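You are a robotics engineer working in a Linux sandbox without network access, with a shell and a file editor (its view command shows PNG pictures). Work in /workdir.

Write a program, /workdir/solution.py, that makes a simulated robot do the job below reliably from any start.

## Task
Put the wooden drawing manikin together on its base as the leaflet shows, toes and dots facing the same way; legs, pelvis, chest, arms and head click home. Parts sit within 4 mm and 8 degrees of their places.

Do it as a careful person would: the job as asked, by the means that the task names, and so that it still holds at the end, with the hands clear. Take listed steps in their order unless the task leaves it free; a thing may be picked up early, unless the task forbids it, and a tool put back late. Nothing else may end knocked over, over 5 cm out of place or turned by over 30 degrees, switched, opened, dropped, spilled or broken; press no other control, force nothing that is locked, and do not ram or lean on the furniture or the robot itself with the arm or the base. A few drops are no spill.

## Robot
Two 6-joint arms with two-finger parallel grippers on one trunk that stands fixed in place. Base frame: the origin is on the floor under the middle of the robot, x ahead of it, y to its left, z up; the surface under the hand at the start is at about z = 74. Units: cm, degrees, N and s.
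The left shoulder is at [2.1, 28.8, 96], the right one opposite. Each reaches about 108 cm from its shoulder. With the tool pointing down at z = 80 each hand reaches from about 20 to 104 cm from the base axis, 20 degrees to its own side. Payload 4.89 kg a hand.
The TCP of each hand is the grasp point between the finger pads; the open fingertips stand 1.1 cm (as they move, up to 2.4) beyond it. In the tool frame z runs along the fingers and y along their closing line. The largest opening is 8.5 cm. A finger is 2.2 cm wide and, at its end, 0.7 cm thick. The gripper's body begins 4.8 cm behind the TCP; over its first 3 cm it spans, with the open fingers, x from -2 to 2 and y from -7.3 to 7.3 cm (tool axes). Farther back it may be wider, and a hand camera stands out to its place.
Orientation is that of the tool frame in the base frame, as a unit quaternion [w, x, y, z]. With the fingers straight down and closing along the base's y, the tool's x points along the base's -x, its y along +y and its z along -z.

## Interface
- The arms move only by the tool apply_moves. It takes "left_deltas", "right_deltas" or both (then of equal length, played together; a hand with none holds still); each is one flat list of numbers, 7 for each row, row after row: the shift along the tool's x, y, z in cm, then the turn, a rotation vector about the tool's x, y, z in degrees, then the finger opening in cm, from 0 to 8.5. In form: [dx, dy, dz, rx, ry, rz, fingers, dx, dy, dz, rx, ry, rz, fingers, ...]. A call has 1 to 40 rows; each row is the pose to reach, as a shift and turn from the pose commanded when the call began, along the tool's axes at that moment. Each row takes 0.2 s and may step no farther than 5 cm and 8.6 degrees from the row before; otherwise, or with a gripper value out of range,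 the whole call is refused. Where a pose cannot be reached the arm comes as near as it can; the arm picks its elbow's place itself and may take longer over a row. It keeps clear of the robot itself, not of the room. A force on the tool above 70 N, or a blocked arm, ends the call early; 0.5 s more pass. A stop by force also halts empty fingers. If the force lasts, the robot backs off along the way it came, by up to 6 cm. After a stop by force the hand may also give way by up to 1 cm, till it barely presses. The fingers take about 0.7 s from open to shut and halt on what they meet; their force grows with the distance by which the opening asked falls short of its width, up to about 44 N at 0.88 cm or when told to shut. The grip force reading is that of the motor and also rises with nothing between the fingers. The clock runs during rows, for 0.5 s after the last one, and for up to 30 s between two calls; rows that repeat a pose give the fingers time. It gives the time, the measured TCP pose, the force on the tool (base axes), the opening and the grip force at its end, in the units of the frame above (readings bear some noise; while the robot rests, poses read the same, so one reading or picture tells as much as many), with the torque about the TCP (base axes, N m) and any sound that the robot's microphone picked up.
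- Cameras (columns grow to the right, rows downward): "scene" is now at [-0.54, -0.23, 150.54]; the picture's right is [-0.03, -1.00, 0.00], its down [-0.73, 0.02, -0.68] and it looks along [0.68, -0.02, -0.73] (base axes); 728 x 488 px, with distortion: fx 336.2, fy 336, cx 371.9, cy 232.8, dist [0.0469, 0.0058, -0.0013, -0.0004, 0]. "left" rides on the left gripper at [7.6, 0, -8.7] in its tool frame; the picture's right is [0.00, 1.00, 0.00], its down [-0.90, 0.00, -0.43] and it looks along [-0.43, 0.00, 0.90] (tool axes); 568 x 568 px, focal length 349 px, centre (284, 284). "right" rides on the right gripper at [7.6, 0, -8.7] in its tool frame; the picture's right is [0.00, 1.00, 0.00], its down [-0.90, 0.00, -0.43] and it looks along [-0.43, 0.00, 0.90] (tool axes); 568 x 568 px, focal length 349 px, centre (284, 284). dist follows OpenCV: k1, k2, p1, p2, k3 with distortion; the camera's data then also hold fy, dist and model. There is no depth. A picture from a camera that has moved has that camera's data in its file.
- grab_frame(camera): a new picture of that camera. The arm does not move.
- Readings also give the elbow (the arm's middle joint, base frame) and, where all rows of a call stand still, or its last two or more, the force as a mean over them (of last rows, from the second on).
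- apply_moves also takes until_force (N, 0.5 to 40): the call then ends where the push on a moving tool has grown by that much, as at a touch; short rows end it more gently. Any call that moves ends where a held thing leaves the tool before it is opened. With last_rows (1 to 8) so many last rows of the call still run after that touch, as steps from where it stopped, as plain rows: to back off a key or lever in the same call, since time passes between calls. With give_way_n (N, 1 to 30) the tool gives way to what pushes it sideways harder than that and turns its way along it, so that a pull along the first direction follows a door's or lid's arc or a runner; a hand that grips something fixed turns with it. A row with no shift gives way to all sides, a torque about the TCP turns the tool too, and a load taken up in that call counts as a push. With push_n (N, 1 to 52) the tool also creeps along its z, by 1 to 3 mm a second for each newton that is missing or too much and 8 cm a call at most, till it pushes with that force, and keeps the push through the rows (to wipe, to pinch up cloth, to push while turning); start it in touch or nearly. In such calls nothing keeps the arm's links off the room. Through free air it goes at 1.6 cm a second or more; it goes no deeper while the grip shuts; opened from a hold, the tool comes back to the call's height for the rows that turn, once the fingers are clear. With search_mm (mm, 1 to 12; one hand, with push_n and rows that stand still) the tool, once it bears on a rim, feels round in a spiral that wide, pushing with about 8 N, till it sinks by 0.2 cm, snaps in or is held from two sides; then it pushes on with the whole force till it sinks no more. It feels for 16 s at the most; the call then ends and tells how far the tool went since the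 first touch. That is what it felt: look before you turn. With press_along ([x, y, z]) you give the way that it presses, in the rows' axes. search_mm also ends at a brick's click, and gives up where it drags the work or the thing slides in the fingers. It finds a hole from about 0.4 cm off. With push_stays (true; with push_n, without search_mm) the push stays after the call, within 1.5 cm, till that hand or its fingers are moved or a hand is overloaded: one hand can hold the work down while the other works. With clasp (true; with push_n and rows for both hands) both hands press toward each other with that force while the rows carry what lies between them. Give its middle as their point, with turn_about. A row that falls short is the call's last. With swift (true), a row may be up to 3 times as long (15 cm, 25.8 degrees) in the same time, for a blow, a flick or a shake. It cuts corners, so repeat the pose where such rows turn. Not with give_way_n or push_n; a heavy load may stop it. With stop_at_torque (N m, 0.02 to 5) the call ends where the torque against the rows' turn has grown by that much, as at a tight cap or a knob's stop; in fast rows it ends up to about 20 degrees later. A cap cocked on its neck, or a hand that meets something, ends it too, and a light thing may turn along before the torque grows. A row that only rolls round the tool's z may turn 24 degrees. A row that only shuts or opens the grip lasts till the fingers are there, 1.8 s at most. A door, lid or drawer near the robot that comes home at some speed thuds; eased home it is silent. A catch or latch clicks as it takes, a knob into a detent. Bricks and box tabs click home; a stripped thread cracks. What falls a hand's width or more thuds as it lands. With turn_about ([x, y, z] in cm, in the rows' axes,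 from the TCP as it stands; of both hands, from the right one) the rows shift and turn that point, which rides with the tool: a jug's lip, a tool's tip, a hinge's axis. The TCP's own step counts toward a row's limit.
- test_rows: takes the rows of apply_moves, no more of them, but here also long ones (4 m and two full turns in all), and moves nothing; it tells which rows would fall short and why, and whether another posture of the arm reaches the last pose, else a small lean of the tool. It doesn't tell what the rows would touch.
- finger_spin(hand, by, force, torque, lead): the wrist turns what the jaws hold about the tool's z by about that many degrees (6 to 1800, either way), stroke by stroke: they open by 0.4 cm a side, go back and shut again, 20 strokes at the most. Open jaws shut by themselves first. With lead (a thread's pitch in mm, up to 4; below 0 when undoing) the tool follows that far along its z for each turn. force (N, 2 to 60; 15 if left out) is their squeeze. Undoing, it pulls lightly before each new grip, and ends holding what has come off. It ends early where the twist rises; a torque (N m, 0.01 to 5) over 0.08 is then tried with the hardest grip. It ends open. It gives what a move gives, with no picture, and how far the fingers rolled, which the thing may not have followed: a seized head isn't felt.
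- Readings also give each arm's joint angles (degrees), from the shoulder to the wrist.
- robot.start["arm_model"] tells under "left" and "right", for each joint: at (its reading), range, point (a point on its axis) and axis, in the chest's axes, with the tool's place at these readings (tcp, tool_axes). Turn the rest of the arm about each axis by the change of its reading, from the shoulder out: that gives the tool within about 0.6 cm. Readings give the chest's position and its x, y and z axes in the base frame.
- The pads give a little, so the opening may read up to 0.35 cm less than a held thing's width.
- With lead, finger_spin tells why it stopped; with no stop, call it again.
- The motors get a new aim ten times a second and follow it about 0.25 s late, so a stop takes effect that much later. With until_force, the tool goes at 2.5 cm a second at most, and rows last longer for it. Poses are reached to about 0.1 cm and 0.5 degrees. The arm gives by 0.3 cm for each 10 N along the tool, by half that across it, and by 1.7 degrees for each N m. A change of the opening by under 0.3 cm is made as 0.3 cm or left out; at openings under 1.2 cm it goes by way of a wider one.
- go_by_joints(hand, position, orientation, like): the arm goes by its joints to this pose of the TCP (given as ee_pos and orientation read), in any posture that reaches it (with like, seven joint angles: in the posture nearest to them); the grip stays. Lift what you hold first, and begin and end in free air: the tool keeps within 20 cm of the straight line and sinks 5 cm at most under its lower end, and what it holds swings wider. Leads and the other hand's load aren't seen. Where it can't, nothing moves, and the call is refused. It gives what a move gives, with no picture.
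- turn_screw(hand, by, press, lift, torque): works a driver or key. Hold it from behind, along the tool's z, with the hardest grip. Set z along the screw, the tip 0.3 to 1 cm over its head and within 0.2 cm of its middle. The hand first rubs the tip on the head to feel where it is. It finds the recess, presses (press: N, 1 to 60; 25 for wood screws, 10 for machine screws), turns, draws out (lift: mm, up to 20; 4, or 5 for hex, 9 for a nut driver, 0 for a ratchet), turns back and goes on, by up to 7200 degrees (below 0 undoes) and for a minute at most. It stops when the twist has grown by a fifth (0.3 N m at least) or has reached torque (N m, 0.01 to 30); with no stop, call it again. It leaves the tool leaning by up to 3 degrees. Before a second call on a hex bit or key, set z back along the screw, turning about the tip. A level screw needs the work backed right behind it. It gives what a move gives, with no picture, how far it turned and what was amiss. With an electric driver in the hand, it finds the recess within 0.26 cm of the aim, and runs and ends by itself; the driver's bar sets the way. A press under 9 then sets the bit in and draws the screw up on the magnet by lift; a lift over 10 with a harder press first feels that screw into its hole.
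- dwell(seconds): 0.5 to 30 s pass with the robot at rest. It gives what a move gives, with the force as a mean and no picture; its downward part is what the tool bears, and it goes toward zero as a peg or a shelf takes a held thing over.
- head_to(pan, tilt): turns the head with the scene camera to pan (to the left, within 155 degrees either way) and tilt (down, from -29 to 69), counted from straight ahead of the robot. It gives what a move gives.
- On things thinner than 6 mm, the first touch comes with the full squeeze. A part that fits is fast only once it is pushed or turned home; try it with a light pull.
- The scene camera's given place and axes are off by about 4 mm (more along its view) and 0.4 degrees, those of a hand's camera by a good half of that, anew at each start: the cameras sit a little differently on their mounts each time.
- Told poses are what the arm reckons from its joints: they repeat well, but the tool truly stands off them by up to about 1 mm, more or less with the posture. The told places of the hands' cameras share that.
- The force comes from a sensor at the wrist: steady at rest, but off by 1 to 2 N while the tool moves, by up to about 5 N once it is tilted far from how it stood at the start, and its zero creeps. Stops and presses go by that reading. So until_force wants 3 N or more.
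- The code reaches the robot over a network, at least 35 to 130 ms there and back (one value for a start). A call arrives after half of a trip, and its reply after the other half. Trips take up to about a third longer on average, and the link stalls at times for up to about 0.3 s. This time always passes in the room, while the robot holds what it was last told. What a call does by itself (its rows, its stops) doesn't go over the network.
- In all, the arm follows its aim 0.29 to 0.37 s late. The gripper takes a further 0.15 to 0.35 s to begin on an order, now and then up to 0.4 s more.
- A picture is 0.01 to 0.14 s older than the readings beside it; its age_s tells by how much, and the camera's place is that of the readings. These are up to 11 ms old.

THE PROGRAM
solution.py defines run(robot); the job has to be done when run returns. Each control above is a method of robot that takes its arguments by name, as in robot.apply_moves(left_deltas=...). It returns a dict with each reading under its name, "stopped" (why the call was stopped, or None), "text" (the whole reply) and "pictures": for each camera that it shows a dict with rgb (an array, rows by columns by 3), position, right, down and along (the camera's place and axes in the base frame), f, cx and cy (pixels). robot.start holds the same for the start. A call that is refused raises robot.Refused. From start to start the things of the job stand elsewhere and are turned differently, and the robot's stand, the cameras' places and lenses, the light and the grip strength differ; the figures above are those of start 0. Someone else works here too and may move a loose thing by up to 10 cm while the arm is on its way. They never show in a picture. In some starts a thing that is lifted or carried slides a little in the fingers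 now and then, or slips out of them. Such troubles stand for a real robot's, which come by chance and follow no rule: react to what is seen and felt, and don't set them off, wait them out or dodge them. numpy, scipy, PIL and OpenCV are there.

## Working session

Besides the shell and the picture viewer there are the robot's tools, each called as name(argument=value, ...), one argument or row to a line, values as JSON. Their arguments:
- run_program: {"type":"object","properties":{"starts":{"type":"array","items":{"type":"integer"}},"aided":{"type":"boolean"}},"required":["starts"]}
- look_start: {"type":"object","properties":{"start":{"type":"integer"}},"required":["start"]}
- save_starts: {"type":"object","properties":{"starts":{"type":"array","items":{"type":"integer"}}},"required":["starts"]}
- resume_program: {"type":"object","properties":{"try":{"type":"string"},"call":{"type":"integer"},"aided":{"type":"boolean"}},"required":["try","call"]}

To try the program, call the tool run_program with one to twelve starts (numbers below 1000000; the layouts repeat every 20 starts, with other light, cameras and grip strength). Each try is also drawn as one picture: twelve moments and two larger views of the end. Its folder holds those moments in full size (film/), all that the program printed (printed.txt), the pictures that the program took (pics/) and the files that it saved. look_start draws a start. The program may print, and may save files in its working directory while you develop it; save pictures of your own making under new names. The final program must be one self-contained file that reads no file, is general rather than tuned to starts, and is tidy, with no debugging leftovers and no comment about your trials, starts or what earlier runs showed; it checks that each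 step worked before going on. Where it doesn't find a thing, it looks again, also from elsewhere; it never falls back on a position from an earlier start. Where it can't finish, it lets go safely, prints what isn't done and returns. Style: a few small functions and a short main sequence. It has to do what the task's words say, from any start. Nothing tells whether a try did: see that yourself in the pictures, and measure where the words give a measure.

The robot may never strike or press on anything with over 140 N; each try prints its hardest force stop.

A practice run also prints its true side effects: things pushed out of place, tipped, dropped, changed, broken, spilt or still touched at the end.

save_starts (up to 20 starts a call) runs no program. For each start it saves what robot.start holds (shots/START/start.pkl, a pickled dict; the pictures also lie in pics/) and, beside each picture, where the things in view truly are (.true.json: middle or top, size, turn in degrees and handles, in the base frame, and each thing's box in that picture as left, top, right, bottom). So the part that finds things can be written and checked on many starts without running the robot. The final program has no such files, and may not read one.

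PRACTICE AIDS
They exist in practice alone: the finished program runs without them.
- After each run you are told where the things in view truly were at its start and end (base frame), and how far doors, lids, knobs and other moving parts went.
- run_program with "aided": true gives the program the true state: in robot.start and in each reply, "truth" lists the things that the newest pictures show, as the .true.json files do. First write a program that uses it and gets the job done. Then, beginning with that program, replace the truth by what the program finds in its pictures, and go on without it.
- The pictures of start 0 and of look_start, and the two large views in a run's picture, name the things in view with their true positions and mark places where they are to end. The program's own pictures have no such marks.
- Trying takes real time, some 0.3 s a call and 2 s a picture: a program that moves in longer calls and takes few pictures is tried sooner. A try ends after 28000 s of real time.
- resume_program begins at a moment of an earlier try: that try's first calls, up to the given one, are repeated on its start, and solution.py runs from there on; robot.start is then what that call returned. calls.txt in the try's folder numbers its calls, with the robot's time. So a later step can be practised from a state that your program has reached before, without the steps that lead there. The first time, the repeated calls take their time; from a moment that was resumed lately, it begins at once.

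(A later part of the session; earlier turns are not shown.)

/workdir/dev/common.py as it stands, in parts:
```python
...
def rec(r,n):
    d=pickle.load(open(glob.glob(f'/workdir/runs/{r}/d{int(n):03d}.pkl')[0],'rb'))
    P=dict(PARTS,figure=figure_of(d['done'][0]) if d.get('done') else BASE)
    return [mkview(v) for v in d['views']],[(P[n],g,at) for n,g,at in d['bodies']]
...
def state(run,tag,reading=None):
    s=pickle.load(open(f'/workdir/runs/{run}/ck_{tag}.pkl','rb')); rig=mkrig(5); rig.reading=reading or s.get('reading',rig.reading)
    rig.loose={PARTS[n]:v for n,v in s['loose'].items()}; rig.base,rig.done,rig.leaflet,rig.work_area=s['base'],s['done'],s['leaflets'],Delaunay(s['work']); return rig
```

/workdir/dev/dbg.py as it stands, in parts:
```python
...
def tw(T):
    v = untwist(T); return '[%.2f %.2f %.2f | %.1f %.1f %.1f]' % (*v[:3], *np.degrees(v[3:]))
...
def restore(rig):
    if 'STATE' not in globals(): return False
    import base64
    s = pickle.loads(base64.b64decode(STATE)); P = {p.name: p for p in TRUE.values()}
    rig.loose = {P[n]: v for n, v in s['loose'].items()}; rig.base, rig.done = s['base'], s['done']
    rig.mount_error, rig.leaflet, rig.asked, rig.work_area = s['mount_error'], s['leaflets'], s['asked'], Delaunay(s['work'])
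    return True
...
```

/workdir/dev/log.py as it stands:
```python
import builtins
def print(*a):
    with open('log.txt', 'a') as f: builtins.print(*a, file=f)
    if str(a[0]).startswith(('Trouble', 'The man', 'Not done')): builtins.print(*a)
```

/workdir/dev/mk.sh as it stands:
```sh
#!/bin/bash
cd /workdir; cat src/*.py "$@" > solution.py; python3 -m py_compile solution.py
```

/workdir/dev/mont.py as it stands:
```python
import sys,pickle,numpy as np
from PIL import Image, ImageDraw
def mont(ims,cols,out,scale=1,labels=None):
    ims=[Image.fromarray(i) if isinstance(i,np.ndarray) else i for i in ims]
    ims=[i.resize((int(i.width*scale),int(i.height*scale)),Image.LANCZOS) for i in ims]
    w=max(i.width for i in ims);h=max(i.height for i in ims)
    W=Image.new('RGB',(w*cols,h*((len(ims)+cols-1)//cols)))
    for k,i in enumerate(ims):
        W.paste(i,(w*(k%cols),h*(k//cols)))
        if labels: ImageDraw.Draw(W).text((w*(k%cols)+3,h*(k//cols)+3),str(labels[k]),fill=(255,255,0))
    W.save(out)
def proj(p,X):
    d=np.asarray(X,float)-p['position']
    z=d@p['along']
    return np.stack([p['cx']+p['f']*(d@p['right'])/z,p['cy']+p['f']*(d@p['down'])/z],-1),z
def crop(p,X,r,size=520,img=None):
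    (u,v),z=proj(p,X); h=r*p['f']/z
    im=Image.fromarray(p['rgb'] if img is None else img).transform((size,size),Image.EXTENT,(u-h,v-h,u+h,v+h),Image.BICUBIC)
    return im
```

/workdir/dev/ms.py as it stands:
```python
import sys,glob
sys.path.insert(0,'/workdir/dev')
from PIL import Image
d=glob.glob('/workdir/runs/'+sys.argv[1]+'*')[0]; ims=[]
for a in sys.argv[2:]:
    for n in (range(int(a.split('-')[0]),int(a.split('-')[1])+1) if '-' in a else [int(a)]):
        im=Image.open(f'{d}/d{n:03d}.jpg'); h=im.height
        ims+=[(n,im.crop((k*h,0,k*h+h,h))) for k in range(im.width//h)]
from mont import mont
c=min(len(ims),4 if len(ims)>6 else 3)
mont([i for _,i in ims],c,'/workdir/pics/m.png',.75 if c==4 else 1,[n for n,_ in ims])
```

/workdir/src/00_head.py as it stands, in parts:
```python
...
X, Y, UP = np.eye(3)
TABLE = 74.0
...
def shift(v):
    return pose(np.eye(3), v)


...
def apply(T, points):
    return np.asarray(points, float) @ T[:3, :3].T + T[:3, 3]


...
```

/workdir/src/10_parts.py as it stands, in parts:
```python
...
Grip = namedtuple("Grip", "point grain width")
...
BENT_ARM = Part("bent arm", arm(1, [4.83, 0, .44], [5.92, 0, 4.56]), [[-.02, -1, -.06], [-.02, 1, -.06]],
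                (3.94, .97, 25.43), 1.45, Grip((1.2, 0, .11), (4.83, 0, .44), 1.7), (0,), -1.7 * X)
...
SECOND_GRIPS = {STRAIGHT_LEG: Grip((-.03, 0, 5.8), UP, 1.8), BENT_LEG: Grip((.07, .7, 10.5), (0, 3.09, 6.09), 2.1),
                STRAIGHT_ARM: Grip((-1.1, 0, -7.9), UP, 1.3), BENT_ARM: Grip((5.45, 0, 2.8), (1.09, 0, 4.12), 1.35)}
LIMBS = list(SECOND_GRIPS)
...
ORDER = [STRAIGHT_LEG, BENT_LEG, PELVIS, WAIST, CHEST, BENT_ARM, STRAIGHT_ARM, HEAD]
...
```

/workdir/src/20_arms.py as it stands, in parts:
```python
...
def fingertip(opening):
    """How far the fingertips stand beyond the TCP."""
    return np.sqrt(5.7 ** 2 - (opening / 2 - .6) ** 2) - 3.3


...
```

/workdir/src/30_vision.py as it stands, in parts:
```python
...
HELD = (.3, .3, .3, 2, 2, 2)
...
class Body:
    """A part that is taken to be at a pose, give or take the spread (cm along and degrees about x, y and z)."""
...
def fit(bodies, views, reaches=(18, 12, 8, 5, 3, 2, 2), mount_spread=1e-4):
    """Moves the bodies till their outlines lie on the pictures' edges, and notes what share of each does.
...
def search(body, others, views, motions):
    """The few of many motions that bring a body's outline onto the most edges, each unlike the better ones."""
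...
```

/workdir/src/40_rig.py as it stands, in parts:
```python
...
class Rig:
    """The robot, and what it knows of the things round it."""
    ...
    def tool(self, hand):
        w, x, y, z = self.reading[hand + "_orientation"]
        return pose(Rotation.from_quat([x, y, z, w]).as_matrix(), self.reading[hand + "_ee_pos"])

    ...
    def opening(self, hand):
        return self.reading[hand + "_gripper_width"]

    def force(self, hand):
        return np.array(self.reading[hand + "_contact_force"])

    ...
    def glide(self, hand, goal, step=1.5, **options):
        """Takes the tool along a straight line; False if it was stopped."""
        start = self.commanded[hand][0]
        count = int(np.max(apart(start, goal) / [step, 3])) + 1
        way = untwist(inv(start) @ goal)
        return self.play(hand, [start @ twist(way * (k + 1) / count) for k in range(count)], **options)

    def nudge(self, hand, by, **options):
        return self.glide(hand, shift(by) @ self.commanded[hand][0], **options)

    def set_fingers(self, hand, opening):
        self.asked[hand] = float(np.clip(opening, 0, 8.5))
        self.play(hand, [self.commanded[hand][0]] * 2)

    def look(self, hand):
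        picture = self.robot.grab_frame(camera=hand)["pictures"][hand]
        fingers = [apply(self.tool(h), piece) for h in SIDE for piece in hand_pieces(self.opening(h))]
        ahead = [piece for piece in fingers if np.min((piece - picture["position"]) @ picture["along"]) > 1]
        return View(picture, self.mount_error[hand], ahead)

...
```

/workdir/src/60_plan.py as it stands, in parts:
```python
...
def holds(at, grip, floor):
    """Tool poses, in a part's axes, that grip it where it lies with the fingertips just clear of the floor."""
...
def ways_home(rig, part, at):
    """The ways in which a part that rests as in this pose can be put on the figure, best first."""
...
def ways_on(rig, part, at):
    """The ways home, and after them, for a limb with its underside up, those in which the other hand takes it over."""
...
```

View /workdir/pics/m.png

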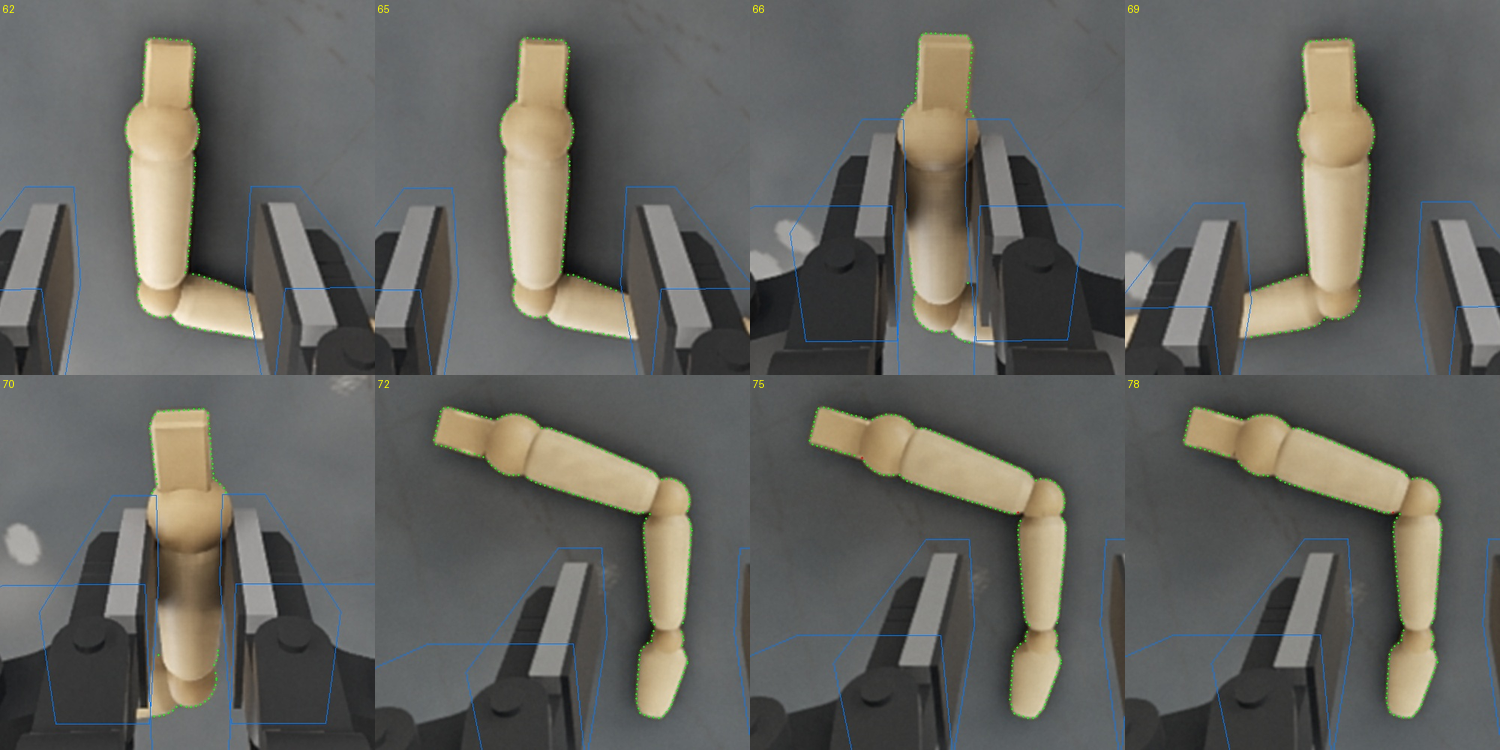

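```bash
cd /workdir && python3 - <<'EOF'
import glob,re
for d in sorted(glob.glob('runs/0[23]*/log.txt')):
    if d<'runs/025': continue
    L=open(d).read().split('\n'); out=[]
    for i,l in enumerate(L):
        if l.startswith('gripped') and ' arm' in L[i-1]:
            z=re.search(r'\[ ?\S+ +\S+ +(\S+?) *\] F \[\S+ \S+ (\S+)\]',l); w=re.search(r' w (\S+) g (\S+)',l)
            sl=re.findall(r'-?\d+\.\d+',L[i+1].split('[')[-1])[2] if ' held ' in L[i+1] else 'LOST'
            out.append('%s z%s w%s s%s'%('S' if 'straight' in L[i-1] else 'B',z[1][2:],w[1],sl)); g=w[2]
    if out: print(d[5:16],'g',g,' | '.join(out))
EOF
cat > dev/probe.py <<'EOF'

def run(robot):
    rig = Rig(robot); hand = 'right'; rig.asked[hand] = 3.35
    T0 = rig.tool(hand); builtins.print(T0)
    def tell(tag):
        t = [t for t in robot.grab_frame(camera=hand)['truth'] if t['name'] == 'bent arm']
        tips = apply(rig.tool(hand), [[x, y * rig.opening(hand) / 2, fingertip(rig.opening(hand))] for x in (-1.1, 1.1) for y in (-1, 1)])[:, 2] - TABLE
        builtins.print(tag, 'tips', tips.round(2), 'F', rig.force(hand), 'w', rig.opening(hand), (rig.reading['stopped'] or '')[:16], [(x['centre'], x['yaw'], x['tilt']) for x in t])
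    tell('start')
    for dz in (0, -.1, -.2, -.3):
        rig.glide(hand, shift(dz * UP) @ T0); tell('at %.1f' % dz)
        rig.set_fingers(hand, 0); tell('  shut')
        rig.set_fingers(hand, 3.35)
    for dz in (-.4, -.5, -.6):
        rig.glide(hand, shift(dz * UP) @ T0); tell('open at %.1f' % dz)
EOF
dev/mk.sh dev/dbg.py dev/log.py dev/probe.py
```

```text
025_start42 g 44.0 S z.56 w1.44 s0.13 | B z.63 w1.73 s0.32 | S z.68 w1.44 s0.13
025_start43 g 38.2 S z.6 w1.44 s0.06 | B z.62 w1.59 s0.00 | S z.74 w1.44 s-0.01
025_start44 g 38.7 S z.62 w1.45 s0.06 | B z.7 w1.68 s0.01 | S z.53 w1.45 s0.04
025_start47 g 35.4 S z.63 w1.43 s0.06 | B z.75 w1.67 s0.25 | S z.78 w1.43 s0.05 | S z.59 w1.43 s0.15 | S z.74 w1.43 s-0.03
025_start61 g 35.8 S z.63 w1.45 s0.13 | B z.68 w1.72 s0.27 | S z.69 w1.45 s0.03
027_start40 g 41.8 S z.57 w1.41 s0.05 | B z.64 w1.72 s0.14 | B z.6 w1.68 s0.11 | B z.57 w1.72 s0.08 | B z.57 w1.72 s0.09 | B z.59 w1.68 s0.13 | B z.6 w1.68 s0.10 | B z.58 w1.68 s0.11 | B z.6 w1.72 s0.08 | B z.54 w1.72 s0.06 | B z.59 w1.72 s0.09 | B z.61 w1.72 s0.12 | B z.58 w1.72 s0.06 | B z.61 w1.72 s0.06
028_start40 g 41.9 S z.58 w1.45 s0.02 | B z.61 w1.72 s0.18 | B z.77 w1.15 s0.05 | S z.79 w1.41 s0.02 | S z.75 w1.45 s0.02
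028_start42 g 44.5 S z.6 w1.44 s0.14 | B z.6 w1.73 s0.01 | S z.75 w1.44 s0.03 | S z.69 w1.41 s0.02
028_start43 g 37.9 S z.6 w1.44 s0.03
028_start65 g 36.3 S z.59 w1.44 s0.04
028_start68 g 32.0 S z.66 w1.44 s0.08
028_start69 g 31.9 S z.62 w1.44 s0.04 | S z.56 w1.44 s0.04 | B z.66 w1.6 s0.12
034_start81 g 33.1 S z.71 w1.44 s0.04
034_start83 g 44.5 S z.57 w1.45 s0.10 | B z.78 w1.68 s0.18 | B z.77 w1.71 s0.20 | S z.62 w1.45 s0.02 | S z.75 w1.39 s0.01
034_start84 g 31.9 S z.57 w1.44 s0.13 | B z.71 w1.7 s0.30 | S z.69 w1.41 s0.04
034_start86 g 36.5 S z.58 w1.44 s0.07 | S z.56 w1.44 s0.11 | S z.62 w1.44 s0.10 | B z.78 w1.71 s0.32 | S z.57 w1.44 s0.09 | S z.61 w1.44 s0.10
034_start87 g 38.2 S z.65 w1.44 s0.07 | B z.64 w1.73 s0.08 | B z.61 w1.73 s0.05 | B z.07 w1.01 s0.39 | S z.69 w1.49 s0.08 | S z.66 w1.39 s0.09
034_start89 g 31.1 S z.55 w1.45 s0.04
038_start60 g 35.8 S z.66 w1.44 s0.07 | B z.7 w1.56 s0.00 | S z.7 w1.4 s-0.00
038_start85 g 32.1 S z.62 w1.44 s0.05 | B z.62 w1.67 s0.33 | S z.55 w1.44 s0.07
039_start62 g 43.0 S z.6 w1.45 s0.06 | B z.66 w1.72 sLOST | B z.73 w1.72 s0.31 | B z.59 w1.72 s0.09
039_start85 g 31.3 S z.72 w1.44 s0.06 | B z.7 w1.73 s0.36 | S z.63 w1.44 s0.07 | S z.56 w1.44 s0.09
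```

resume_program(
  try="039_start62",
  call=502,
  aided=true,
)

```text
start 62: the program ran to its end; ended at 1066 s after 27 calls; force stops 0; side effects: none; picture: runs/040_start62/film.png
truly, at the start (base frame, cm): manikin base middle [71.7, 4.3, 74.9], turned -72.0 degrees; waist ball middle [87.7, 10.3, 74.9], turned 54.0 degrees; straight leg middle [68.7, -20.2, 75.1], turned -110.0 degrees; bent leg middle [67.3, 25.0, 75.1], turned -99.0 degrees; pelvis block middle [92.6, -15.4, 75.1], turned -180.0 degrees; chest block middle [86.6, -1.9, 75.7], turned 178.0 degrees; straight arm middle [84.8, 29.8, 74.7], turned -105.0 degrees; bent arm middle [82.9, -27.7, 74.6], turned -51.0 degrees; manikin head middle [82.8, -11.7, 75.4], turned 113.0 degrees
truly, at the end (base frame, cm): manikin base middle [73.1, 3.0, 74.9], turned -19.0 degrees; waist ball middle [73.4, 4.0, 93.7], turned 115.0 degrees; bent leg middle [71.3, 2.1, 83.0], turned -18.0 degrees; pelvis block middle [73.4, 4.0, 92.9], turned -21.0 degrees; chest block middle [73.4, 4.0, 98.4], turned -20.0 degrees; straight arm middle [67.9, 17.9, 74.5], turned -14.0 degrees; bent arm middle [77.1, -24.0, 74.6], turned -125.0 degrees
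[[ -1.     -0.002   0.002  50.01 ]
 [ -0.002   1.      0.    -47.99 ]
 [ -0.002  -0.     -1.    103.95 ]
 [  0.      0.      0.      1.   ]]
start tips [28.87 28.87 28.86 28.86] F [-0.3 -1.5 -0.3] w 8.48  [([77.1, -24.0, 74.6], -125.0, 94)]
at 0.0 tips [27.66 27.66 27.65 27.65] F [-0.4 -1.6  0.3] w 3.37  [([77.1, -24.0, 74.6], -125.0, 94)]
  shut tips [27.58 27.58 27.58 27.58] F [-0.3 -1.3  0.1] w 0.0  [([77.1, -24.0, 74.6], -125.0, 94)]
at -0.1 tips [27.56 27.56 27.55 27.55] F [-1.2 -1.1  0.3] w 3.4  [([77.1, -24.0, 74.6], -125.0, 94)]
  shut tips [27.49 27.49 27.49 27.49] F [-0.7 -1.4  0.2] w 0.0  [([77.1, -24.0, 74.6], -125.0, 94)]
at -0.2 tips [27.43 27.43 27.42 27.42] F [-0.7 -1.8  0.7] w 3.4  [([77.1, -24.0, 74.6], -125.0, 94)]
  shut tips [27.35 27.35 27.35 27.35] F [-0.2 -1.8  0.8] w 0.0  [([77.1, -24.0, 74.6], -125.0, 94)]
at -0.3 tips [27.43 27.43 27.42 27.42] F [-0.6 -1.8  0.7] w 3.4  [([77.1, -24.0, 74.6], -125.0, 94)]
  shut tips [27.28 27.28 27.28 27.28] F [-0.4 -1.6 -0.2] w 0.0  [([77.1, -24.0, 74.6], -125.0, 94)]
open at -0.4 tips [27.35 27.35 27.34 27.34] F [-0.6 -1.5  0. ] w 3.4  [([77.1, -24.0, 74.6], -125.0, 94)]
open at -0.5 tips [27.19 27.19 27.18 27.18] F [-0.5 -1.3  1.1] w 3.4  [([77.1, -24.0, 74.6], -125.0, 94)]
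open at -0.6 tips [27.08 27.08 27.07 27.07] F [-0.7 -1.8  0.8] w 3.4  [([77.1, -24.0, 74.6], -125.0, 94)]
```

```bash
cd /workdir && sed -i "s/hand = 'right'/hand = 'left'/" dev/probe.py && dev/mk.sh dev/dbg.py dev/log.py dev/probe.py
```

```text
(no output)
```

resume_program(
  try="039_start62",
  call=502,
  aided=true,
)

```text
start 62: the program ran to its end; ended at 1067 s after 28 calls; force stops 1, the hardest at 86 N; side effects: mk arm bent is still touched; picture: runs/041_start62/film.png
truly, at the start (base frame, cm): manikin base middle [71.7, 4.3, 74.9], turned -72.0 degrees; waist ball middle [87.7, 10.3, 74.9], turned 54.0 degrees; straight leg middle [68.7, -20.2, 75.1], turned -110.0 degrees; bent leg middle [67.3, 25.0, 75.1], turned -99.0 degrees; pelvis block middle [92.6, -15.4, 75.1], turned -180.0 degrees; chest block middle [86.6, -1.9, 75.7], turned 178.0 degrees; straight arm middle [84.8, 29.8, 74.7], turned -105.0 degrees; bent arm middle [82.9, -27.7, 74.6], turned -51.0 degrees; manikin head middle [82.8, -11.7, 75.4], turned 113.0 degrees
truly, at the end (base frame, cm): manikin base middle [73.1, 3.0, 74.9], turned -19.0 degrees; waist ball middle [73.4, 4.0, 93.7], turned 115.0 degrees; bent leg middle [71.3, 2.1, 83.0], turned -18.0 degrees; pelvis block middle [73.4, 4.0, 92.9], turned -21.0 degrees; chest block middle [73.4, 4.0, 98.4], turned -20.0 degrees; bent arm middle [76.2, -26.0, 74.6], turned -91.0 degrees
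[[  0.857  -0.327   0.399  74.92 ]
 [ -0.292  -0.945  -0.148 -26.65 ]
 [  0.425   0.01   -0.905  76.91 ]
 [  0.      0.      0.      1.   ]]
start tips [0.34 0.38 1.28 1.31] F [ 0.  -0.5 -0.2] w 3.33  [([77.1, -24.0, 74.6], -125.0, 94)]
at 0.0 tips [0.34 0.38 1.28 1.31] F [ 0.  -0.6 -0.2] w 3.33  [([77.1, -24.0, 74.6], -125.0, 94)]
  shut tips [1.03 1.03 1.97 1.97] F [ 0.  -0.6 -0.1] w 0.0 stopped in row 3 [([77.0, -24.2, 74.6], -122.0, 94)]
at -0.1 tips [0.3  0.34 1.24 1.28] F [-0.2 -0.7  0. ] w 3.4  [([77.2, -24.3, 74.6], -126.0, 94)]
  shut tips [1.   1.   1.94 1.94] F [-3.7  0.8 11.2] w 0.0  [([77.4, -24.4, 75.1], -125.0, 91)]
at -0.2 tips [0.   0.01 0.94 0.95] F [-1.2 -1.4  8.7] w 3.43  [([77.5, -24.3, 74.6], -124.0, 94)]
  shut tips [0.07 0.07 1.01 1.02] F [-1.8  1.7 11.4] w 1.12  [([77.6, -24.1, 74.6], -126.0, 94)]
at -0.3 tips [0.08 0.1  1.   1.02] F [ 3.7  0.6 15. ] w 3.6  [([76.4, -24.1, 74.6], -101.0, 95)]
  shut tips [0.02 0.02 0.93 0.93] F [-3.4  1.6 10.8] w 0.0 stopped in row 1 [([76.4, -25.1, 74.6], -95.0, 94)]
open at -0.4 tips [0.05 0.08 0.98 1.02] F [0.  0.8 3.2] w 3.37  [([76.2, -26.0, 74.6], -91.0, 94)]
open at -0.5 tips [0.05 0.08 0.99 1.02] F [0.  0.2 5.6] w 3.37  [([76.2, -26.0, 74.6], -91.0, 94)]
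open at -0.6 tips [0.05 0.08 0.99 1.02] F [-0.4  0.3  7.1] w 3.37  [([76.2, -26.0, 74.6], -91.0, 94)]
```

```bash
cd /workdir && python3 - <<'EOF'
exec(open('dev/common.py').read())
import base64
v,b=rec('039_start62',62); at=b[0][2]
rig=state('039_start62','chest'); rig.done=5
print([ (w.hand, np.degrees(np.arcsin((at@w.hold)[2,0])).round()) for w in ways_home(rig,BENT_ARM,at)])
open('dev/probe.py','w').write('''
STATE = %r
def run(robot):
    rig = Rig(robot); restore(rig); rig.done = 5; hand = 'right'; rig.asked[hand] = 3.7; part = BENT_ARM
    at = np.array(%r)
    def seen(at, spread=HELD):
        body = Body(part, at, spread); fit([body], [rig.look(hand)]); return body.at
    rig.nudge(hand, 3 * UP)
    for x, lean, dz, shut in [(1.2, 0, 0, 0), (1.2, 0, 0, 0), (1.2, 5, 0, 0), (1.2, -5, 0, 0), (1.2, 0, -.1, 0), (1.2, 0, .1, 0), (1.8, 0, 0, 0), (1.8, 5, 0, 0), (1.8, -5, 0, 0), (1.8, 0, .1, 0), (.7, 0, 0, 0), (.7, 5, 0, 0), (.7, -5, 0, 0), (.7, 0, .1, 0), (2.4, 0, 0, 0), (2.4, 5, 0, 0), (2.4, -5, 0, 0)]:
        at = seen(at, (1, 1, .1, 1, 1, 10))
        grip = Grip((x, 0, x * .091), (4.83, 0, .44), 1.7)
        hold = min((h for h in holds(at, grip, TABLE + dz) if h[0, 0] < 0), key=lambda h: abs(np.degrees(np.arcsin((at @ h)[2, 0])) - lean))
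        rig.glide(hand, shift(2 * UP) @ at @ hold); ok = rig.glide(hand, at @ hold, step=.5, until_force=5)
        z0 = rig.tool(hand)[2, 3]
        rig.set_fingers(hand, shut); T = rig.tool(hand); w = rig.opening(hand); f = rig.force(hand); ih = inv(T) @ at
        a1 = seen(at); rig.nudge(hand, .8 * UP, step=.7); T2 = rig.tool(hand); a2 = seen(T2 @ ih)
        builtins.print(x, lean, dz, ok, 'z plan %%.2f open %%.2f shut %%.2f' %% ((at @ hold)[2, 3], z0, T[2, 3]), 'Fz', f[2], 'w', w, rig.opening(hand), tw(inv(T) @ a1 @ inv(ih)), tw(inv(T2) @ a2 @ inv(ih)))
        rig.nudge(hand, -.7 * UP, step=.3, until_force=3); rig.set_fingers(hand, 3.7); rig.nudge(hand, 3 * UP); at = a1
''' % (base64.b64encode(open('runs/039_start62/ck_chest.pkl','rb').read()), at.tolist()))
EOF
dev/mk.sh dev/dbg.py dev/log.py dev/probe.py
```

```text
[('right', np.float64(5.0)), ('right', np.float64(-0.0)), ('right', np.float64(-5.0)), ('right', np.float64(-10.0)), ('right', np.float64(-15.0))]
```

resume_program(
  try="039_start62",
  call=418,
  aided=true,
)

```text
start 62: the program ran to its end; ended at 1082 s after 171 calls; force stops 0; side effects: none; picture: runs/042_start62/film.png
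truly, at the start (base frame, cm): manikin base middle [71.7, 4.3, 74.9], turned -72.0 degrees; waist ball middle [87.7, 10.3, 74.9], turned 54.0 degrees; straight leg middle [68.7, -20.2, 75.1], turned -110.0 degrees; bent leg middle [67.3, 25.0, 75.1], turned -99.0 degrees; pelvis block middle [92.6, -15.4, 75.1], turned -180.0 degrees; chest block middle [86.6, -1.9, 75.7], turned 178.0 degrees; straight arm middle [84.8, 29.8, 74.7], turned -105.0 degrees; bent arm middle [82.9, -27.7, 74.6], turned -51.0 degrees; manikin head middle [82.8, -11.7, 75.4], turned 113.0 degrees
truly, at the end (base frame, cm): manikin base middle [73.1, 3.0, 74.9], turned -19.0 degrees; waist ball middle [73.4, 4.0, 93.7], turned 115.0 degrees; straight leg middle [74.4, 2.5, 83.0], turned -19.0 degrees; bent leg middle [71.3, 2.1, 83.0], turned -18.0 degrees; pelvis block middle [73.4, 4.0, 92.9], turned -21.0 degrees; chest block middle [73.4, 4.0, 98.4], turned -20.0 degrees; straight arm middle [67.9, 17.9, 74.5], turned -14.0 degrees; bent arm middle [82.8, -27.4, 74.6], turned -56.0 degrees; manikin head middle [80.1, -11.9, 75.4], turned 53.0 degrees; crayon box middle [73.0, 68.5, 74.8], turned 7.0 degrees
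1.2 0 0 True z plan 76.59 open 76.57 shut 76.58 Fz 0.1 w 1.68 1.68 [-0.00 0.03 0.05 | 0.7 -0.4 0.3] [-0.02 0.05 0.12 | 0.5 -0.7 0.3]
1.2 0 0 True z plan 76.59 open 76.60 shut 76.60 Fz -0.2 w 1.72 1.72 [-0.01 0.01 0.06 | 0.4 -0.4 0.3] [-0.02 0.02 0.10 | 0.4 -0.6 0.3]
1.2 5 0 True z plan 76.68 open 76.71 shut 76.72 Fz -0.1 w 1.72 1.72 [-0.02 0.04 0.07 | -0.1 -0.4 0.7] [-0.08 0.00 0.18 | -0.5 -1.5 0.6]
1.2 -5 0 True z plan 76.68 open 76.70 shut 76.70 Fz 1.1 w 1.72 1.72 [-0.02 0.01 0.02 | 0.6 -0.1 -0.3] [-0.05 -0.02 0.08 | 0.5 -0.3 -0.3]
1.2 0 -0.1 True z plan 76.49 open 76.45 shut 76.45 Fz 0.8 w 1.68 1.68 [-0.03 0.03 0.08 | 0.2 -0.6 0.6] [-0.03 0.03 0.19 | -0.1 -1.2 0.6]
1.2 0 0.1 True z plan 76.69 open 76.69 shut 76.69 Fz 0.7 w 1.72 1.72 [-0.05 0.03 0.04 | 0.3 -0.3 0.4] [-0.10 -0.04 0.19 | 0.0 -1.4 0.3]
1.8 0 0 True z plan 76.59 open 76.55 shut 76.59 Fz 0.8 w 1.55 1.55 [-0.00 0.03 0.02 | -0.0 -0.0 -0.1] [-0.01 0.04 0.05 | -0.1 -0.3 -0.1]
1.8 5 0 True z plan 76.68 open 76.68 shut 76.68 Fz 1.2 w 1.58 1.58 [0.01 0.02 -0.01 | 0.1 0.3 -0.2] [-0.02 0.01 0.01 | -0.0 -0.1 -0.2]
1.8 -5 0 True z plan 76.68 open 76.71 shut 76.67 Fz 0.1 w 1.55 1.55 [0.00 0.02 0.02 | 0.2 -0.3 -0.1] [0.01 0.04 0.04 | 0.2 -0.5 -0.1]
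1.8 0 0.1 True z plan 76.69 open 76.74 shut 76.70 Fz 0.3 w 1.58 1.58 [-0.03 0.00 -0.00 | 0.4 -0.2 -0.2] [-0.04 0.02 0.06 | 0.2 -0.6 -0.2]
0.7 0 0 True z plan 76.59 open 76.57 shut 76.58 Fz 1.2 w 1.72 1.72 [-0.02 0.00 0.12 | -0.0 -0.5 0.6] [-0.06 -0.03 0.18 | -0.0 -1.0 0.6]
0.7 5 0 True z plan 76.68 open 76.62 shut 76.63 Fz 1.4 w 1.72 1.72 [-0.04 0.06 0.08 | 0.0 -0.5 0.8] [-0.11 -0.00 0.36 | -1.5 -2.6 0.5]
0.7 -5 0 True z plan 76.68 open 76.70 shut 76.71 Fz 0.3 w 1.72 1.72 [-0.02 0.03 0.04 | 0.1 -0.2 0.5] [-0.13 -0.00 0.33 | -0.4 -2.0 0.5]
0.7 0 0.1 True z plan 76.69 open 76.68 shut 76.69 Fz 0.1 w 1.72 1.72 [-0.04 0.02 0.05 | 0.2 -0.4 0.4] [-0.12 0.02 0.28 | -0.5 -1.9 0.3]
2.4 0 0 True z plan 76.59 open 76.62 shut 76.63 Fz 0.4 w 1.58 1.58 [0.01 0.01 -0.02 | -0.4 0.3 -0.0] [0.02 -0.02 0.07 | -1.9 -0.3 -0.1]
2.4 5 0 True z plan 76.68 open 76.67 shut 76.67 Fz 0.7 w 1.58 1.58 [-0.01 -0.01 0.01 | -0.1 -0.1 -0.1] [0.02 -0.01 0.01 | -0.5 -0.4 -0.3]
2.4 -5 0 True z plan 76.68 open 76.67 shut 76.67 Fz 0.6 w 1.58 1.58 [0.04 0.02 0.00 | 0.1 -0.2 0.2] [-0.01 0.01 0.04 | -0.5 -0.5 0.2]
```

```bash
cd /workdir && grep -h -B9 'left bent arm' runs/0[23]*/log.txt | grep '^press' | sed 's/ t .* w / w /' | tail -22; cat dev/t14.py; python3 - <<'EOF'
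exec(open('dev/common.py').read())
rig=state('039_start62','chest')
for part in LIMBS:
    rig.done=ORDER.index(part); rig.loose={}
    at=shift([78,-22,TABLE])@part.rests[1]; g=SECOND_GRIPS[part]
    out=[]
    for w in ways_on(rig,part,at):
        if w.taker:
            T=at@w.hold; p=apply(inv(w.hold),g.point)
            out.append('%s%.0f/%.2f'%(w.hand[0],np.degrees(np.arcsin(T[2,0])),fingertip(g.width)-p[2]))
    print(part.name,'axis',apply(at,g.point)[2]-TABLE,apply(at,part.grip.point)[2]-TABLE,*out[:16])
    at=shift([78,-22,TABLE])@part.rests[0]; g=part.grip
    print('   home',*['%s%.0f/%.2f'%(w.hand[0],np.degrees(np.arcsin((at@w.hold)[2,0])),fingertip(g.width)-apply(inv(w.hold),g.point)[2]) for w in ways_home(rig,part,at)][:12])
EOF
awk '/===== straight arm/{f=1} f' runs/039_start85/log.txt | grep -v survey | cut -c1-150 | tail -22
```

```text
press 3 dz=-0.14 w 1.73 g 43.7 stop  {'heard': 'snap'}
press 18 dz=-0.20 w 1.55 g 37.7 stop  {'heard': 'snap'}
press 8 dz=-0.17 w 1.55 g 38.4 stop  {'heard': 'snap'}
press 14 dz=-0.15 w 1.65 g 35.8 stop  {'heard': 'snap'}
press 16 dz=-0.14 w 1.72 g 35.8 stop  {'heard': 'snap'}
press 21 dz=-0.18 w 1.68 g 42.1 stop  {'heard': 'snap'}
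press 0 dz=-0.00 w 1.73 g 43.6 stop stopped in row 21  {'heard': 'snap'}
press 8 dz=-0.20 w 1.76 g 31.8 stop  {'heard': 'snap'}
press 7 dz=-0.17 w 1.71 g 44.6 stop  {'heard': 'snap'}
press 7 dz=-0.21 w 1.7 g 30.9 stop  {'heard': 'snap'}
press 17 dz=-0.21 w 1.71 g 36.2 stop  {'heard': 'snap'}
press 10 dz=-0.13 w 1.68 g 37.8 stop  {'heard': 'snap'}
press 14 dz=-0.22 w 1.72 g 36.0 stop  {'heard': 'snap'}
press 9 dz=-0.16 w 1.73 g 31.9 stop  {'heard': 'snap'}
press 9 dz=-0.16 w 1.73 g 32.1 stop  {'heard': 'snap'}
# planning coverage for dropped parts
exec(open('/workdir/dev/fake.py').read().split("if __name__")[0])
wrap('pick_up',lambda r,p,w:'pick(%s %.1f)'%(w.hand[0],w.width)); wrap('hand_over',lambda *a:'HO')
_pd=put_down
def put_down(rig,hand,at):
    p=rig.held[hand][0]; _pd(rig,hand,at); T=rig.loose[p]
    rest=max(p.rests,key=lambda r:r[2,:3]@T[2,:3]); c=apply(T,p.middle)
    rig.loose[p]=min((shift([*c[:2],TABLE])@turn(UP,a)@rest for a in range(0,360,2)),key=lambda A:apart(A,T)[1])
    OUT.append('down%s'%rest[2,:3].round().astype(int))
def one(seed):
    rng=np.random.default_rng(seed); i=int(rng.integers(10)); k=seed%8; p=ORDER[k]
    R=Fake(i); rig=R.rig=Rig(R); rig.loose=load(i); OUT.clear(); t=time.time()
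    rig.work_area=Delaunay(np.vstack([apply(at,p.skin[::9])[:,:2] for p,at in rig.loose.items()])); rig.base=rig.loose.pop(BASE)
    x,y,a=LEAF[i]; rig.leaflet=apply(shift([x,y,74])@turn(UP,a+90)@shift(-9.3*X),LEAFLET)
    goal=base_goal(rig)
    for q in in_the_way(rig,goal)+ORDER[:k+1]: rig.loose.pop(q,None)
    rig.base=goal; rig.done=k
    tree=cKDTree(np.vstack([apply(T,q.skin) for q,T in rig.things().items()]))
    mode=rng.choice(['rim','near','on'],p=[.5,.4,.1]); rest=p.rests[rng.integers(len(p.rests))]
    for _ in range(5000):
        d=turn(UP,rng.uniform(0,360))[:3,0]*(rng.uniform(0,5) if mode=='on' else rng.uniform(6.5,22))
        at=shift(rig.base[:3,3]+d+1.8*UP*(mode=='on'))@turn(UP,rng.uniform(0,360))@rest; sk=apply(at,p.skin[::3])
        if mode=='on':
            if tree.query(sk[sk[:,2]>76.3])[0].min()>.3: break
        else:
            g=norm(sk[:,:2]-rig.base[:2,3],axis=1).min()-6.37
            if tree.query(sk)[0].min()>.2 and (0<g<.4 if mode=='rim' else g>.4) and apply(at,p.middle)[0]>rig.work_area.points[:,0].min(): break
    rig.loose[p]=at; ok=True
    try:
        for h in SIDE: rig.park(h)
        put_on(rig,p)
    except Exception as e: ok=False; OUT.append('!!! %r '%e+'<'.join(f.name for f in traceback.extract_tb(e.__traceback__)[::-1][:5]))
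    _print(seed,'ok ' if ok else 'BAD','L%d'%i,short(p),mode,rest[2,:3].round().astype(int),apply(inv(rig.base)@at,p.middle)[:2].round(),'cpu',round(time.time()-t),*OUT,flush=True)
    return rig
if __name__=='__main__':
    for a in sys.argv[1:]:
        for s in range(*map(int,a.split('-'))) if '-' in a else [int(a)]: one(s)
straight leg axis 1.0100582974366716 1.1250065823417401 l0/0.81 r0/0.81 l-0/0.81 r-0/0.81 l-5/0.72 r-5/0.72 l5/0.72 r5/0.72 l-5/0.72 r-5/0.72 l5/0.72 r5/0.72 l10/0.63 r10/0.63 l-10/0.63 r-10/0.63
   home l40/0.61 l45/0.66 r45/0.66 r40/0.61 l50/0.72 l55/0.81 r55/0.81 r50/0.72 l35/0.57 l30/0.54 r35/0.57
bent leg axis 1.1022711686537718 0.9902855019018375 l0/0.90 r0/0.90 l-0/0.90 r-0/0.90 l-5/0.81 r-5/0.81 l-5/0.81 r-5/0.81 l5/0.81 r5/0.81 l5/0.81 r5/0.81 l-10/0.72 r-10/0.72 l10/0.72 r10/0.72
   home l40/0.53 l45/0.58 r40/0.53 r45/0.58 l30/0.47 l35/0.50 r35/0.50 r30/0.47 l50/0.63 l55/0.71 r50/0.63 r55/0.71
straight arm axis 0.6726973542705537 0.7866460888721036 l-0/0.47 l-5/0.38 l5/0.38 l5/0.38 l-10/0.29 l10/0.29 l10/0.29 l-15/0.24 l15/0.24 l-20/0.25 l20/0.25 l-25/0.26 l25/0.26 l-30/0.27 l30/0.27 l-35/0.29
   home r5/0.49 r0/0.59 r-5/0.49 r-10/0.40
bent arm axis 0.6317377853841464 0.877646458873329 l10/0.24 l15/0.22 l20/0.23 l25/0.24 l30/0.25 l35/0.26 l-40/0.28 l40/0.28 l-45/0.31 l45/0.31 l-50/0.34 l50/0.34 l-55/0.38 l55/0.38 l-60/0.43 l60/0.43
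   home r5/0.58 r-0/0.68 r-5/0.58 r-10/0.49 r-15/0.41 r-20/0.36
82 examine straight arm m=0.75 d=[-0.03 0.00 0.12 | 2.1 1.4 0.5] 0.73 0.73 
83 examine straight arm m=0.74 d=[-0.00 0.02 0.05 | -0.3 -0.3 -0.0] 0.75 0.74 
84 before grip straight arm m=0.38 d=[0.21 0.21 -0.02 | -2.5 3.8 -2.6] 
Trouble: the straight arm is not where it was
===== straight arm robot time 1260.2 cpu 148
88 examine straight arm m=0.81 d=[-0.37 0.21 1.58 | 32.4 15.0 6.1] 0.62 0.79 
89 examine straight arm m=0.75 d=[-0.05 -0.02 0.16 | 2.4 0.8 0.8] 0.75 0.75 
90 before grip straight arm m=0.39 d=[0.22 0.28 -0.02 | -2.8 3.5 -2.9] 
Trouble: the straight arm is not where it was
===== straight arm robot time 1421.5 cpu 194
94 examine straight arm m=0.80 d=[-0.38 0.13 1.53 | 33.4 14.4 6.2] 0.63 0.78 
95 examine straight arm m=0.86 d=[-0.03 0.00 0.11 | 2.3 0.8 0.8] 0.66 0.85 
96 examine straight arm m=0.74 d=[-0.02 -0.01 0.08 | 0.1 -0.3 0.1] 0.73 0.74 
97 examine straight arm m=0.74 d=[0.01 0.00 -0.03 | -0.4 0.2 -0.2] 0.73 0.75 
Trouble: no grip was found for the straight arm
===== straight arm robot time 1603.1 cpu 258
101 examine straight arm m=0.80 d=[-0.34 0.30 1.60 | 31.2 15.9 6.0] 0.59 0.78 
102 examine straight arm m=0.73 d=[-0.02 0.02 0.15 | 1.6 1.3 0.3] 0.73 0.74 
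103 examine straight arm m=0.74 d=[-0.01 -0.00 -0.00 | 0.1 -0.0 0.1] 0.72 0.75 
104 examine straight arm m=0.76 d=[0.00 0.01 0.01 | 0.1 -0.2 0.1] 0.76 0.75 
Trouble: no grip was found for the straight arm
Not done: the straight arm is not on; the head is not on
```

```bash
cd /workdir && python3 dev/ms.py 039_start85 78 88 90
```

```text
(no output)
```

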